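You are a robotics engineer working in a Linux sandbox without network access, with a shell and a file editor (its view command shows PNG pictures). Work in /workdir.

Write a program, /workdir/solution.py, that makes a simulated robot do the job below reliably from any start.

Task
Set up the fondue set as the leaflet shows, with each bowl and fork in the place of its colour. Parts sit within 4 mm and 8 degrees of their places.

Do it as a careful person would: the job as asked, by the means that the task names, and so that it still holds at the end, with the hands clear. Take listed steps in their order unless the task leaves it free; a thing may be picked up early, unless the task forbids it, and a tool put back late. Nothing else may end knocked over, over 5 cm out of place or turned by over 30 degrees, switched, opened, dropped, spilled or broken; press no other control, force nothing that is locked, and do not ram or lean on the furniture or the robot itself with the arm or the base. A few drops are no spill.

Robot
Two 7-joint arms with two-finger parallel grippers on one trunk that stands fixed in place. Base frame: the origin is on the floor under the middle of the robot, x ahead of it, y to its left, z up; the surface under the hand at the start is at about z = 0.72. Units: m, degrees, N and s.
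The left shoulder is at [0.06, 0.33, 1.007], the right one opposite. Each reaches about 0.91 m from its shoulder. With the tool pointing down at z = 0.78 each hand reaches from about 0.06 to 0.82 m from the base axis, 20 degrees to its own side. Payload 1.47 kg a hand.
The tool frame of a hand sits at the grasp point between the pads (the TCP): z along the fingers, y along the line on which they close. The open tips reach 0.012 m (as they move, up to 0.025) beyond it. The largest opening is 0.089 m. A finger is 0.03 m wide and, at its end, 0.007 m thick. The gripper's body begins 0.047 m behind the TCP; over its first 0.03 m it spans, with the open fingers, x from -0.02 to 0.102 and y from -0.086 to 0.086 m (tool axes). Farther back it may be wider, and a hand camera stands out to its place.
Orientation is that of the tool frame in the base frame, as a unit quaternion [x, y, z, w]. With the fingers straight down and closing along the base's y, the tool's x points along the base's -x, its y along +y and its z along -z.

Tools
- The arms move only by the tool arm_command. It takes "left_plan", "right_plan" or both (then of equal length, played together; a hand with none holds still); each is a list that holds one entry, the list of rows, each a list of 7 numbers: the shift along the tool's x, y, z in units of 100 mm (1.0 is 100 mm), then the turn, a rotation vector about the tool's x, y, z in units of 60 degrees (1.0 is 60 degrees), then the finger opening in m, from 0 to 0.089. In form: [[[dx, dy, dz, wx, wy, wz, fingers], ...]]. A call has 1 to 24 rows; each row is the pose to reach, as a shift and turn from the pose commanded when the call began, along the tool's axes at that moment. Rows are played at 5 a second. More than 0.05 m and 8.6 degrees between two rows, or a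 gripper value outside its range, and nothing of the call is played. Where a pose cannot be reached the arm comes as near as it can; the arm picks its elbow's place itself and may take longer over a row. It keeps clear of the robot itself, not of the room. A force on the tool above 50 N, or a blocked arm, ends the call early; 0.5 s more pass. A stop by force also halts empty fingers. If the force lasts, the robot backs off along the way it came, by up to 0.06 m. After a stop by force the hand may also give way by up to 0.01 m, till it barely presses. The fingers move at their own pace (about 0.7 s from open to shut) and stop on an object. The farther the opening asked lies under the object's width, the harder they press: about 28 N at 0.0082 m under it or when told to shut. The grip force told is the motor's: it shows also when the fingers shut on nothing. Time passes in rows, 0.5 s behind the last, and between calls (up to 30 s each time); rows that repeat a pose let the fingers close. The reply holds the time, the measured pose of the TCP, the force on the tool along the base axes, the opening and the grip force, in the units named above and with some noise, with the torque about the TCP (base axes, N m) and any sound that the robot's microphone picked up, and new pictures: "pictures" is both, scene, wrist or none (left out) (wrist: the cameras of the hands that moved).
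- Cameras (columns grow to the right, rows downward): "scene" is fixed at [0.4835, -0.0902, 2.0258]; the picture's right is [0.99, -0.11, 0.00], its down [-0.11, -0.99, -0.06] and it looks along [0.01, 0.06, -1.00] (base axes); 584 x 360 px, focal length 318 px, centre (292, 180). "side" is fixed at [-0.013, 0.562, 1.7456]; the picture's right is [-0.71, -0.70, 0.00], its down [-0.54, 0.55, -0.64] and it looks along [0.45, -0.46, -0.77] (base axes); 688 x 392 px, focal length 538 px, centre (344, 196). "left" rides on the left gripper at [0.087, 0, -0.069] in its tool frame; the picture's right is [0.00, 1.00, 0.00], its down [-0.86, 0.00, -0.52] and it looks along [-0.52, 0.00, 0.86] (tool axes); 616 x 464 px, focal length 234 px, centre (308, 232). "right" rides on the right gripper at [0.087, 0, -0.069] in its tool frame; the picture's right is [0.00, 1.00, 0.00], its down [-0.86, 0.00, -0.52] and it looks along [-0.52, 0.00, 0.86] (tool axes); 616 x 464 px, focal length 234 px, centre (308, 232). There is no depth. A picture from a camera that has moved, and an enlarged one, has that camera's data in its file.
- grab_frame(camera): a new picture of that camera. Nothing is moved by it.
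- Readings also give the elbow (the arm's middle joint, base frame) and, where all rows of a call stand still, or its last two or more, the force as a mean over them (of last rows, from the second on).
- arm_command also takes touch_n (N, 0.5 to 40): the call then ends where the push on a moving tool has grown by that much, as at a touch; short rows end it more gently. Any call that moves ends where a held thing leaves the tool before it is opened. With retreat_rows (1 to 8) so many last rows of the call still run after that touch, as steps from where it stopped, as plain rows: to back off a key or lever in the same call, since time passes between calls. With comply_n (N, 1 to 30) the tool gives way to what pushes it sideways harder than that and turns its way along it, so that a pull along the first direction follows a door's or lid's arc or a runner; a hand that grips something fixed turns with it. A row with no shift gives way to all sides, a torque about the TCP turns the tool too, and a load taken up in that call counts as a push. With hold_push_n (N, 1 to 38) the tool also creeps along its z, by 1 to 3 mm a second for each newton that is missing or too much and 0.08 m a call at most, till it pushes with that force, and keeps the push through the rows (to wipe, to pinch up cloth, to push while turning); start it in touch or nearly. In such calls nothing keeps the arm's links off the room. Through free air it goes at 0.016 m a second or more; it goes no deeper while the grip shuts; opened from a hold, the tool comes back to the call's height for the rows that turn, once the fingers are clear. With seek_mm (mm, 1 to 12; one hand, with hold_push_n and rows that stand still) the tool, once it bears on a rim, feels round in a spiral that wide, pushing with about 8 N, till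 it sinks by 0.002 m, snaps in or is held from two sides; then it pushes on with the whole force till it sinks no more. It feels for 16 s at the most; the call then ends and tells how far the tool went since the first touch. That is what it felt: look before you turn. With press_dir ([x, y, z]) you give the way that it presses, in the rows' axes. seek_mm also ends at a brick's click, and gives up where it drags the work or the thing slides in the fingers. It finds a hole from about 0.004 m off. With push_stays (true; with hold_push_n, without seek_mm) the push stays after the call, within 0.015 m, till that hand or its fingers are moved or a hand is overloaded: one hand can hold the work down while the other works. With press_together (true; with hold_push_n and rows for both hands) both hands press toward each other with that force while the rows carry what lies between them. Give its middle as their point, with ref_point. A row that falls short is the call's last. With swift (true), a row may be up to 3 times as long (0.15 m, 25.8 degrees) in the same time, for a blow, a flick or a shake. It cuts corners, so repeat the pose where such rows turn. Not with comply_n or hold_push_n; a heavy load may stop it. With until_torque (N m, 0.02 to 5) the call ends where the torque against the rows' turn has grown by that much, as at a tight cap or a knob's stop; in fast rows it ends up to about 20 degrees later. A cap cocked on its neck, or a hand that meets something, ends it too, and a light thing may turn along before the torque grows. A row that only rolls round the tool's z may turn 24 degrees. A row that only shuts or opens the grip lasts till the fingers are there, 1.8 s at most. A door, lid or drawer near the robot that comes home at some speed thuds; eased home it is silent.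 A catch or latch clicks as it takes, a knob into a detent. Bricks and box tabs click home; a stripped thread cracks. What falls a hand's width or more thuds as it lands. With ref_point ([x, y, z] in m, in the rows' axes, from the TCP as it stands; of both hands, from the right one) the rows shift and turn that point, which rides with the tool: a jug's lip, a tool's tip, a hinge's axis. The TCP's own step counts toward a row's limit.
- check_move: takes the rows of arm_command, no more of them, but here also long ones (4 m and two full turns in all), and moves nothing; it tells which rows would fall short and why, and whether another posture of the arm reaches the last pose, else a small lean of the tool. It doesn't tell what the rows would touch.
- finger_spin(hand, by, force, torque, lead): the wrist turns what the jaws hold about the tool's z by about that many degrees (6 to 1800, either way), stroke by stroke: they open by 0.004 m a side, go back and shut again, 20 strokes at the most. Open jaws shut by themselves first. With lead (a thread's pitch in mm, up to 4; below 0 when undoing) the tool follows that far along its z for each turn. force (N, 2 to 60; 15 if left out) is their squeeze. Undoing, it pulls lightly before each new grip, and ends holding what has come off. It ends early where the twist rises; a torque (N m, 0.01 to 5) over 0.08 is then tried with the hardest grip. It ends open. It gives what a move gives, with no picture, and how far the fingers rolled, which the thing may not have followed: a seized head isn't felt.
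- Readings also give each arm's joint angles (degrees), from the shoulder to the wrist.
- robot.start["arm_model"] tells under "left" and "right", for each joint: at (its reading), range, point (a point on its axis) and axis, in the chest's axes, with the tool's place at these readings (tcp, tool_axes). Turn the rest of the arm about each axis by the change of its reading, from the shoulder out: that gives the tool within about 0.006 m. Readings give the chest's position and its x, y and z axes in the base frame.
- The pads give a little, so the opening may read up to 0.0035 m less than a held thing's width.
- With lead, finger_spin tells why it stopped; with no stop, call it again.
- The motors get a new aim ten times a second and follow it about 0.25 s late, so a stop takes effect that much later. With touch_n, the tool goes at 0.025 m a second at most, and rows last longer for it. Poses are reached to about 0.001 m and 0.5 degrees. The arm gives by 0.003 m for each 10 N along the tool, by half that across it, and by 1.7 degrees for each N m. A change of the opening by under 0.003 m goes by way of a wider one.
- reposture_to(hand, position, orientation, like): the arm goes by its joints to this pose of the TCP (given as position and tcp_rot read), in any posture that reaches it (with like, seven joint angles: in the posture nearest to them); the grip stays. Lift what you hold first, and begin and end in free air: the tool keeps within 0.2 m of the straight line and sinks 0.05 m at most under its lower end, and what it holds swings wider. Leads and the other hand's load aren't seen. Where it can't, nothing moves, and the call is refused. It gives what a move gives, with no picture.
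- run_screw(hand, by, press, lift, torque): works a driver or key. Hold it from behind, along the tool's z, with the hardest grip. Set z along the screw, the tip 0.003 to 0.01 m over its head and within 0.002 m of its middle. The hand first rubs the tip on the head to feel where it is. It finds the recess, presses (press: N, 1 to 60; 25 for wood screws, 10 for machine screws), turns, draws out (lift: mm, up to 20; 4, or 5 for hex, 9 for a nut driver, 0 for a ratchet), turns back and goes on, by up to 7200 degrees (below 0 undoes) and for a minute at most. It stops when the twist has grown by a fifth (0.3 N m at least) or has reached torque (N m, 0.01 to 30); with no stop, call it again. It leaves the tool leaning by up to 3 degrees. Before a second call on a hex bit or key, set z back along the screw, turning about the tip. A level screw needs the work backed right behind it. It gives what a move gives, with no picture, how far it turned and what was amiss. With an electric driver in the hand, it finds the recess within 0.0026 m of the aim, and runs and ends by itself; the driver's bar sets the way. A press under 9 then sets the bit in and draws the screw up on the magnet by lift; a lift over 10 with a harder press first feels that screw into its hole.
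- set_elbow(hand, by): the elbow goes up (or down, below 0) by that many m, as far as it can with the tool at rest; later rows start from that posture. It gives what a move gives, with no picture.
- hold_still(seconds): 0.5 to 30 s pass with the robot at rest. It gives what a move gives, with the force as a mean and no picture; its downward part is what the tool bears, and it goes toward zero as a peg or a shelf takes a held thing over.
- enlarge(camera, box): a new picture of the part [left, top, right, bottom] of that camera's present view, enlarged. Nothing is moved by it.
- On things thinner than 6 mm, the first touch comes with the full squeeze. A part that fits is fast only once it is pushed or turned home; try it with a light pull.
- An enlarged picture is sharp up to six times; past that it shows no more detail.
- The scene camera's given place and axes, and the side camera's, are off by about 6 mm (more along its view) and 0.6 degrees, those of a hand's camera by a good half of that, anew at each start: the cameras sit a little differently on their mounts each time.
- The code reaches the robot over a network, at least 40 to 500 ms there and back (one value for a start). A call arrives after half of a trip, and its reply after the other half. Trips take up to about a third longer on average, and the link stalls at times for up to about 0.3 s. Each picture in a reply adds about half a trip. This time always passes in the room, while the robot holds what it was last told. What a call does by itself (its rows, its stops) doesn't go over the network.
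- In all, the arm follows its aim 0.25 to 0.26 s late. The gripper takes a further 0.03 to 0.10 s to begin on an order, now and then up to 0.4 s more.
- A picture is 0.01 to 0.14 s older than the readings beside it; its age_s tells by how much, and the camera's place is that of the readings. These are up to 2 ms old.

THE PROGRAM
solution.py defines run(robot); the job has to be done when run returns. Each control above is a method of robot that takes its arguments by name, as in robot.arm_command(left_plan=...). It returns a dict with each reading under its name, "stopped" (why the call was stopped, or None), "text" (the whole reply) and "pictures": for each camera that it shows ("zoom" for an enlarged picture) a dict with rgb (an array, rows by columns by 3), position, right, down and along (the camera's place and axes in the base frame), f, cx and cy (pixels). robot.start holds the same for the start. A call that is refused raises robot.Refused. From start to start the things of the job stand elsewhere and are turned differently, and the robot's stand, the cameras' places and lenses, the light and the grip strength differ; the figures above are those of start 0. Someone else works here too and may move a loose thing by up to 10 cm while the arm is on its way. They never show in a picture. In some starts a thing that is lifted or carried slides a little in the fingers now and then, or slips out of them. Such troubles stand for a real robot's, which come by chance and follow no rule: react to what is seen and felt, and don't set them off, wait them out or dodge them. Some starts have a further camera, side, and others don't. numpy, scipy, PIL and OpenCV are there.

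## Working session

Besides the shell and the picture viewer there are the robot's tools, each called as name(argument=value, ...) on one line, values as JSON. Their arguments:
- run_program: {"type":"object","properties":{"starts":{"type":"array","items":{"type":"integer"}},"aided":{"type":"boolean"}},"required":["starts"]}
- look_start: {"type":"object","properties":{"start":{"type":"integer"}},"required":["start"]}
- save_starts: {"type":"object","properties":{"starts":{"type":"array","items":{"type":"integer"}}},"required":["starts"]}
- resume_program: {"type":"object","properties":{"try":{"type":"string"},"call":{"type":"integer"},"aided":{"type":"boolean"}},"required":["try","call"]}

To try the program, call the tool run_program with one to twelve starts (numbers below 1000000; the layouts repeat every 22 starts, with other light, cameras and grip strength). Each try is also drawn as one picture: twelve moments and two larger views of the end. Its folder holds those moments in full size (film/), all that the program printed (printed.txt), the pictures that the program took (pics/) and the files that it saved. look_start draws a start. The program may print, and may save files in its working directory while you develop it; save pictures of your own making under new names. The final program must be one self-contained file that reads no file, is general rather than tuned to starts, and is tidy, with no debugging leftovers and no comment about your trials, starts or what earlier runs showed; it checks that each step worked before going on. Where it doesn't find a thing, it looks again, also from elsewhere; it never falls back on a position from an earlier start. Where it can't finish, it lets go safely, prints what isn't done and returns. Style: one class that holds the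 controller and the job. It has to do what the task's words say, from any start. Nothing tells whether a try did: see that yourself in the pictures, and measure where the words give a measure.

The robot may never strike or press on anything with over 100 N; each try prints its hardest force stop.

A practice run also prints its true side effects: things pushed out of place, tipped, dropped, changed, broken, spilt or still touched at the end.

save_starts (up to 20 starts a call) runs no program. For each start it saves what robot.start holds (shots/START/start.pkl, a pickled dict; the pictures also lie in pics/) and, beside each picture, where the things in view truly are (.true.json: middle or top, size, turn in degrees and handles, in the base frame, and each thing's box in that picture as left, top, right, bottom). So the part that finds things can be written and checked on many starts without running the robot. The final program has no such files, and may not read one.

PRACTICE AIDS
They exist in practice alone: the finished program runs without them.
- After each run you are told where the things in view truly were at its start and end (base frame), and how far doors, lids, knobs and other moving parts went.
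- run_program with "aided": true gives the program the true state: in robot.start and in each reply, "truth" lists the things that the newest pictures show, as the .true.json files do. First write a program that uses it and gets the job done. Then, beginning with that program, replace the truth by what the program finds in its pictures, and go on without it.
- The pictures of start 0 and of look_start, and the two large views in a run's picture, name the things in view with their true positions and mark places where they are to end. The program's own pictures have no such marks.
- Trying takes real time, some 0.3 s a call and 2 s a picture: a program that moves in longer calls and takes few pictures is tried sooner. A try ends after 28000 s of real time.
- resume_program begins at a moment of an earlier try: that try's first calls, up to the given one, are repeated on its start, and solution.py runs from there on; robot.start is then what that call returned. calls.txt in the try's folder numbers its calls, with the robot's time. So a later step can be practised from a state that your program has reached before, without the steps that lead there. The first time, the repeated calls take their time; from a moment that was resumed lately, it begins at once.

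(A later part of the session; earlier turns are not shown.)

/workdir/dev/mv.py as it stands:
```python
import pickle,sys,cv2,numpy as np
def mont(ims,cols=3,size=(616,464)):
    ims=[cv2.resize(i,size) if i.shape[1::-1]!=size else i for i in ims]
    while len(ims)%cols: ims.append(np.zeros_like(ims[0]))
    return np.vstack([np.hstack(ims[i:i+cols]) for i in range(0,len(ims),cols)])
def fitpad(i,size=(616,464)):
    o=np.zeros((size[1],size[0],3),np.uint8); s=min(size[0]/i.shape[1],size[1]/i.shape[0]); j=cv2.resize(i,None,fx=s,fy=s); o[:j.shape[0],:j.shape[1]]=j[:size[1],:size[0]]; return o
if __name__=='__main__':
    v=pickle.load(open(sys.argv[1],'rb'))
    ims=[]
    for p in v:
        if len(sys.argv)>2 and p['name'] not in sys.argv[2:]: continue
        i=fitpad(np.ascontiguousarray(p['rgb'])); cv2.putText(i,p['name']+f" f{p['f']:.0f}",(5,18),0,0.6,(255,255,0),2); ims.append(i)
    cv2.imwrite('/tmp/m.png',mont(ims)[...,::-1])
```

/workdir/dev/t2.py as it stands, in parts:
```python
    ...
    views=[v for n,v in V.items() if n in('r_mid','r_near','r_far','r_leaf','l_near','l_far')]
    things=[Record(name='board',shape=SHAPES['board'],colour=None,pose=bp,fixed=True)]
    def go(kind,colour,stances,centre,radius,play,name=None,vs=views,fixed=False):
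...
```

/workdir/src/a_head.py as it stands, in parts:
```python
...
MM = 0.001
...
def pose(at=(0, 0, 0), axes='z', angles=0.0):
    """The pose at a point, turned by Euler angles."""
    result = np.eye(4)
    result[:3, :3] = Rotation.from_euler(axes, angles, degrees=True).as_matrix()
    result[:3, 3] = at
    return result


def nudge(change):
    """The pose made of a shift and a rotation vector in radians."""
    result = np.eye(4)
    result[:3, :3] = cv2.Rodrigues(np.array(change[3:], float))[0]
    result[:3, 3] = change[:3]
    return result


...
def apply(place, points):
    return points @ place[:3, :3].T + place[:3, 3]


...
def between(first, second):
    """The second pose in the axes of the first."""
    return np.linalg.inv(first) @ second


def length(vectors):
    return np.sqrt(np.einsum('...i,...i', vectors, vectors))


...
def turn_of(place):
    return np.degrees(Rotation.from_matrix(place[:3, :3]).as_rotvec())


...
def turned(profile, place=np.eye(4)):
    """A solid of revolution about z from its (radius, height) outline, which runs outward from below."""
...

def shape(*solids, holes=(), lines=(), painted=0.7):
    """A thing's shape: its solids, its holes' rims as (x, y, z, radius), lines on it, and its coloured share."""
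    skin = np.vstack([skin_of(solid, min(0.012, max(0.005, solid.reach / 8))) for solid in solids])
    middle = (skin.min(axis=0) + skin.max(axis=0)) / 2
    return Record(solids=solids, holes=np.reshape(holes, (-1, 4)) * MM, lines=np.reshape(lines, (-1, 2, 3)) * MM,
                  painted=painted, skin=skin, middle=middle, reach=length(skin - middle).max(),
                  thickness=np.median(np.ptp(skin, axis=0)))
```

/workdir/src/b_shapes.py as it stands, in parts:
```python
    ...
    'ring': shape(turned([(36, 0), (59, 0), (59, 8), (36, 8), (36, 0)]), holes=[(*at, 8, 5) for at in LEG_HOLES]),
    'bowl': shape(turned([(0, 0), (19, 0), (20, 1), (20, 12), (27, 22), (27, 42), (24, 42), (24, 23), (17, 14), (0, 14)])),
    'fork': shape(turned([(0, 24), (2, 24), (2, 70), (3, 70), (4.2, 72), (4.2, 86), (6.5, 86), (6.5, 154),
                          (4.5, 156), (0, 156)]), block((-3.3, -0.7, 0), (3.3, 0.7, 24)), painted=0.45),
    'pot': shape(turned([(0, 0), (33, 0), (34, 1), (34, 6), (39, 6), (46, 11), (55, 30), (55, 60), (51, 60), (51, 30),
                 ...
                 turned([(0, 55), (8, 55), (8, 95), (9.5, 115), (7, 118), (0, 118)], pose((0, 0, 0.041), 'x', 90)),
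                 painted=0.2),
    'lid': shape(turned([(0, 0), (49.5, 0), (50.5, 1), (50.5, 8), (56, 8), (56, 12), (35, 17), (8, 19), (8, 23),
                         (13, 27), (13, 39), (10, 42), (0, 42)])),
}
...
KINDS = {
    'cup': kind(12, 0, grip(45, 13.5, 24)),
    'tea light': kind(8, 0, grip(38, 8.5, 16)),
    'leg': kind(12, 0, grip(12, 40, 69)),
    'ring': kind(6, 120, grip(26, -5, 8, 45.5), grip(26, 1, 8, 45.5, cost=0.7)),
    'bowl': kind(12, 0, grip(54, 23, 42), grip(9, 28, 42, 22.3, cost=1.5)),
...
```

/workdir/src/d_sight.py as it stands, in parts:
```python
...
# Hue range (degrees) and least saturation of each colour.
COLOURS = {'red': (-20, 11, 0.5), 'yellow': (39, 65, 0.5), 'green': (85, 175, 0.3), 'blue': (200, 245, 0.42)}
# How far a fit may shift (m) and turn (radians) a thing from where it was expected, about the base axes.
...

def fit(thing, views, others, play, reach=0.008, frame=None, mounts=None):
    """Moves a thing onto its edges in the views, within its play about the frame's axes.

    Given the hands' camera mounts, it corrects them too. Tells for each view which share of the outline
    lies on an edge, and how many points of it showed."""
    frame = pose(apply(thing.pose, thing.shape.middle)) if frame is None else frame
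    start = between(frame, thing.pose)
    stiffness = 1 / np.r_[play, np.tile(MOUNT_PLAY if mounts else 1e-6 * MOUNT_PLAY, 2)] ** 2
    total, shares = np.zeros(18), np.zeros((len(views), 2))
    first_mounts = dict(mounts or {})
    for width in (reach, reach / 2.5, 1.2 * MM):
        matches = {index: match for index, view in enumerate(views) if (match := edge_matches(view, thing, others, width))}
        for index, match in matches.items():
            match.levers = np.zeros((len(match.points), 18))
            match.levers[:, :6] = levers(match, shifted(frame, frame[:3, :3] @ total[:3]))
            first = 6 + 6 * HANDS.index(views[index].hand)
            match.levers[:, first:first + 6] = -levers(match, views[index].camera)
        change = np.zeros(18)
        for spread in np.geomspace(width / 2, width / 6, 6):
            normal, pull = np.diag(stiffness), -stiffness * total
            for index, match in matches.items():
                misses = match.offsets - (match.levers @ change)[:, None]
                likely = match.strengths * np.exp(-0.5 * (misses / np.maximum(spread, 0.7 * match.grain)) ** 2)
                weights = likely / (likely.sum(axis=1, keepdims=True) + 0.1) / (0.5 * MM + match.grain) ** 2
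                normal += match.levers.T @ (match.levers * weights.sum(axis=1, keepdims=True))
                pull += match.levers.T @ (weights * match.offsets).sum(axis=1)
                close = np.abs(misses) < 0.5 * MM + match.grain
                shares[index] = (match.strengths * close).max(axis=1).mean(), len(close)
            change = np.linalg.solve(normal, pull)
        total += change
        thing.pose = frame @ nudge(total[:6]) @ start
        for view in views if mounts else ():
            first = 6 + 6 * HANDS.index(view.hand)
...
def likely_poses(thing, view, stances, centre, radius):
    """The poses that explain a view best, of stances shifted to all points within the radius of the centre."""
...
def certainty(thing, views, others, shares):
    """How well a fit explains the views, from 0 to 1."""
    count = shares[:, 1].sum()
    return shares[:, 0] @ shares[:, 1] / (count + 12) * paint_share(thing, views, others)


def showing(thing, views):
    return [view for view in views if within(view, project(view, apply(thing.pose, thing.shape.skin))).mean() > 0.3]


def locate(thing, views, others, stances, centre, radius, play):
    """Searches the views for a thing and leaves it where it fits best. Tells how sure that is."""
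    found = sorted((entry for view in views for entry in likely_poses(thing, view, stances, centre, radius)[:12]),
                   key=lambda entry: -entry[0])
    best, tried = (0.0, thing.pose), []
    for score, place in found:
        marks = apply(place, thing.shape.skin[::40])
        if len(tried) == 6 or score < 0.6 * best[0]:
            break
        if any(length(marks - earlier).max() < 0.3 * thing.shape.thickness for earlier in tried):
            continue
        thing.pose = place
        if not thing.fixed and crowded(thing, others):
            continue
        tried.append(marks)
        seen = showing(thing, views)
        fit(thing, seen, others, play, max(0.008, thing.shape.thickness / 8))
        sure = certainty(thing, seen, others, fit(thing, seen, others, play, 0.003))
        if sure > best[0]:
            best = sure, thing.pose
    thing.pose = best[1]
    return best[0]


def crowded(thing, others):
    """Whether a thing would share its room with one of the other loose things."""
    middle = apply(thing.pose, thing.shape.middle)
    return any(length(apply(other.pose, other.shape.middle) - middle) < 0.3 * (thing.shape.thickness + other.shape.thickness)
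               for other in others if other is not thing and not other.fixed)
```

View /tmp/m.png

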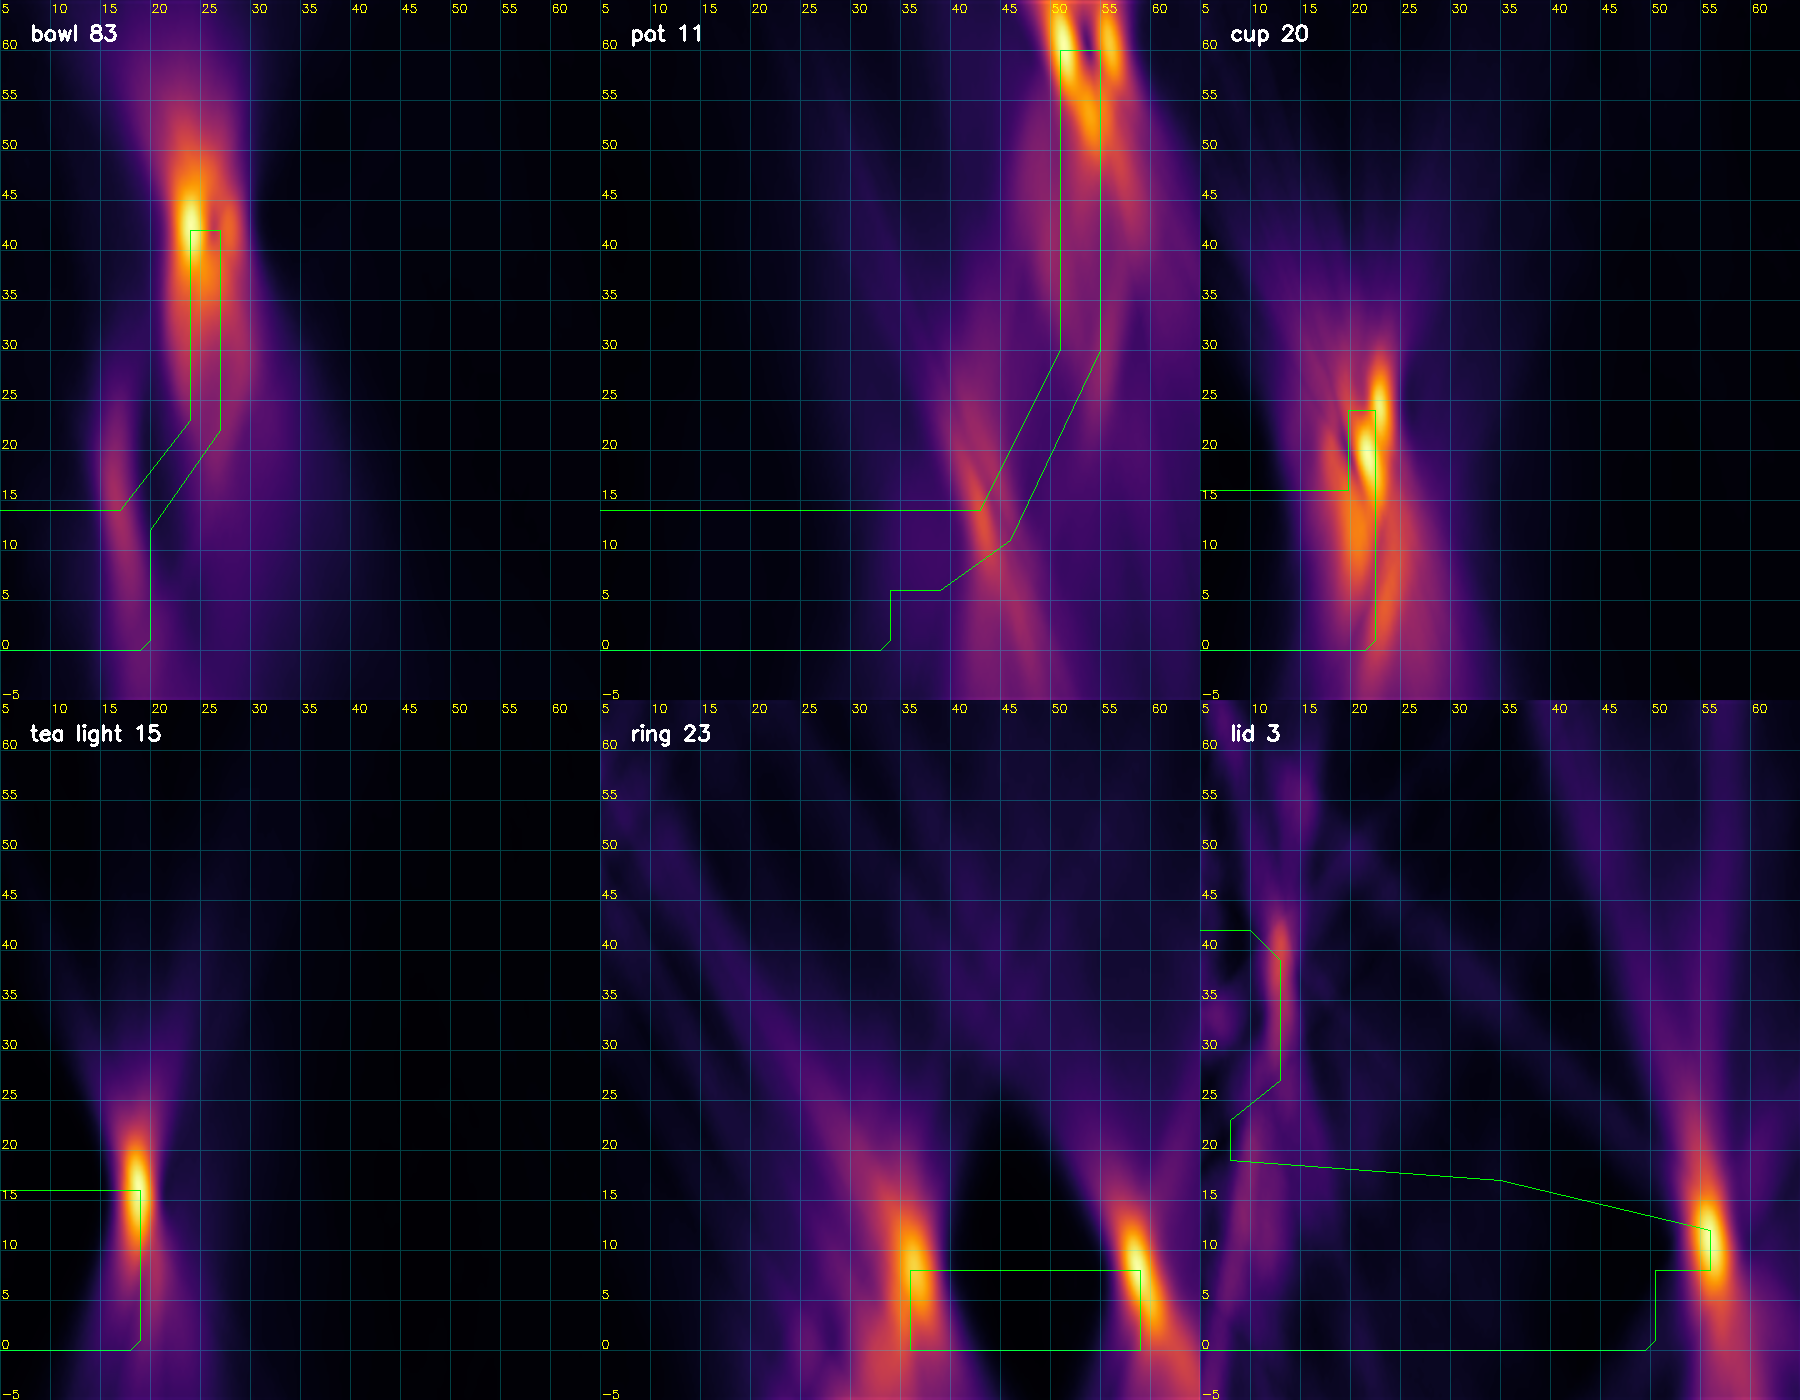

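```bash
cd /workdir; python - <<'E'
s=open('src/b_shapes.py').read()
s=s.replace("""    'bowl': shape(turned([(0, 0), (19, 0), (20, 1), (20, 12), (27, 22), (27, 42), (24, 42), (24, 23), (17, 14), (0, 14)])),""",
"""    'bowl': shape(turned([(0, 0), (19, 0), (20, 1), (20, 12), (27.3, 22), (27.3, 42), (24, 42), (24, 23), (16.5, 15),
                          (0, 15)]), holes=[(0, 0, 15, 16.5)], painted=0.4),""")
s=s.replace("painted=0.2),","holes=[(0, 0, 14, 43)], painted=0.08),").replace("painted=0.45","painted=0.3")
s=s.replace("(13, 39), (10, 42), (0, 42)])),","(13, 39), (10, 42), (0, 42)]), painted=0.4),")
open('src/b_shapes.py','w').write(s)
s=open('src/a_head.py').read()
s=s.replace("painted=0.7","painted=0.5")
open('src/a_head.py','w').write(s)
s=open('src/d_sight.py').read()
s=s.replace("{'red': (-20, 11, 0.5), 'yellow': (39, 65, 0.5), 'green': (85, 175, 0.3), 'blue': (200, 245, 0.42)}","{'red': (-25, 9, 0.38), 'yellow': (38, 65, 0.45), 'green': (85, 175, 0.25), 'blue': (200, 245, 0.38)}")
s=s.replace("""                weights = likely / (likely.sum(axis=1, keepdims=True) + 0.1) / (0.5 * MM + match.grain) ** 2
""","""                weights = likely / (likely.sum(axis=1, keepdims=True) + 0.1) / (0.4 * MM + 1.5 * match.grain) ** 2
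""")
a=s.index('def locate('); b=s.index('def crowded(')
s=s[:a]+'''def refine(thing, views, others, play, reach=0.008, frame=None):
    """Fits a thing from where it is expected and from leaning poses around that. Tells how sure the best fit is."""
    expected, best = thing.pose, (-1.0, thing.pose)
    frame = pose(apply(expected, thing.shape.middle)) if frame is None else frame
    starts = [np.zeros(6)] + [side * 1.5 * play * np.eye(6)[axis] for axis in (3, 4) for side in (1, -1) if play[axis] > 0.05]
    for start in starts:
        thing.pose = expected
        shares = fit(thing, views, others, play, reach, frame, start)
        change = between(frame, thing.pose) @ between(expected, frame)
        surprise = ((np.r_[change[:3, 3], np.radians(turn_of(change))] / play) ** 2).sum()
        sure = certainty(thing, views, others, shares) * np.exp(-0.01 * min(surprise, 30))
        if sure > best[0]:
            best = sure, thing.pose
    thing.pose = best[1]
    return best[0]


def locate(thing, views, others, stances, centre, radius, play):
    """Searches the views for a thing and leaves it where it fits best. Tells how sure that is."""
    found = sorted((entry for view in views for entry in likely_poses(thing, view, stances, centre, radius)[:12]),
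                   key=lambda entry: -entry[0])
    best, tried = (0.0, None), []
    for score, place in found:
        thing.pose, marks = place, apply(place, thing.shape.skin[::40])
        if len(tried) == 6 or score < 0.7 * best[0]:
            break
        if not crowded(thing, others) and all(length(marks - old).max() > 0.2 * thing.shape.thickness for old in tried):
            tried.append(marks)
            sure = refine(thing, showing(thing, views), others, play, max(0.008, thing.shape.thickness / 12))
            if sure > best[0] and not crowded(thing, others):
                best = sure, thing.pose
    thing.pose = best[1]
    return best[0]


'''+s[b:]
s=s.replace("for other in others if other is not thing and not other.fixed)","for other in others if other is not thing and other.kind in KINDS and thing.kind in KINDS)")
s=s.replace("def fit(thing, views, others, play, reach=0.008, frame=None, mounts=None):","def fit(thing, views, others, play, reach=0.008, frame=None, first_change=np.zeros(6), mounts=None):")
s=s.replace("    total, shares = np.zeros(18), np.zeros((len(views), 2))\n","    total, shares = np.r_[first_change, np.zeros(12)], np.zeros((len(views), 2))\n    thing.pose = frame @ nudge(first_change) @ start\n")
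open('src/d_sight.py','w').write(s)
E
sed -i "s/things=\[Record(name='board',/things=[Record(name='board',kind='board',/" dev/t2.py
python dev/t2.py 0 1 2 3 4 5 > /tmp/t2.txt & python dev/t2.py 6 7 8 9 10 > /tmp/t2b.txt; wait; cat /tmp/t2.txt /tmp/t2b.txt | grep -E "^[0-9]|<<<|MISS|q0\.[0-3]" | grep -v -E "fork|leg "
```

```text
0
  cup          q0.73 err[-0.2  0.2  3.7] tilt1.0/0 yaw0.1/54.0 n1 2.7s <<<<
1
  lid          q0.74 err[-1.  -1.  -3.2] tilt0.6/0 yaw-0.0/-87.0 n1 0.4s <<<<
  cup          q0.73 err[-0.3  0.   3.5] tilt1.4/0 yaw0.0/109.0 n1 2.2s <<<<
2
  green bowl   q0.72 err[ 0.5 -1.1  4. ] tilt0.6/0 yaw0.0/-178.0 n1 0.4s <<<<
3
  red bowl     q0.85 err[ 0.3 -0.9  4. ] tilt0.4/0 yaw-0.0/29.0 n1 0.5s <<<<
  cup          q0.84 err[-0.2 -3.7  1.6] tilt10.2/0 yaw-0.4/22.0 n1 1.8s <<<<
4
5
  green bowl   q0.41 err[ 1.4  5.4 -0.4] tilt13.1/0 yaw-0.1/140.0 n1 0.4s <<<<
  pot          q0.78 err[-0.2 -1.   5.2] tilt10.3/10 yaw-1.3/0.0 n1 6.1s <<<<
  cup          q0.74 err[2.1 2.4 4.7] tilt14.3/0 yaw-4.4/111.0 n1 2.7s <<<<
6
7
  red bowl     q0.77 err[ 0.5 -2.3  6.5] tilt0.3/0 yaw0.0/-74.0 n1 0.4s <<<<
  yellow bowl  q0.69 err[ 1.6 -0.7  3.6] tilt0.1/0 yaw0.0/-47.0 n1 0.3s <<<<
8
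  green bowl   q0.89 err[-0.2 -1.   5. ] tilt0.3/0 yaw-0.0/93.0 n1 0.3s <<<<
  pot          q0.80 err[0.2 0.5 3.8] tilt0.9/0 yaw-163.3/-163.0 n1 6.8s <<<<
9
  lid          q0.62 err[ 0.2  0.6 -3.2] tilt16.2/16 yaw1.1/-138.0 n1 0.5s <<<<
  pot          q0.81 err[ 2.2 -1.3  5.1] tilt0.7/0 yaw-0.8/1.0 n1 5.8s <<<<
10
  yellow bowl  q0.64 err[ 0.9 -0.9  4.4] tilt0.6/0 yaw-0.0/68.0 n1 0.4s <<<<
  pot          q0.76 err[ 1.6 -0.1  3.8] tilt20.2/20 yaw-95.0/-94.0 n1 7.6s <<<<
```

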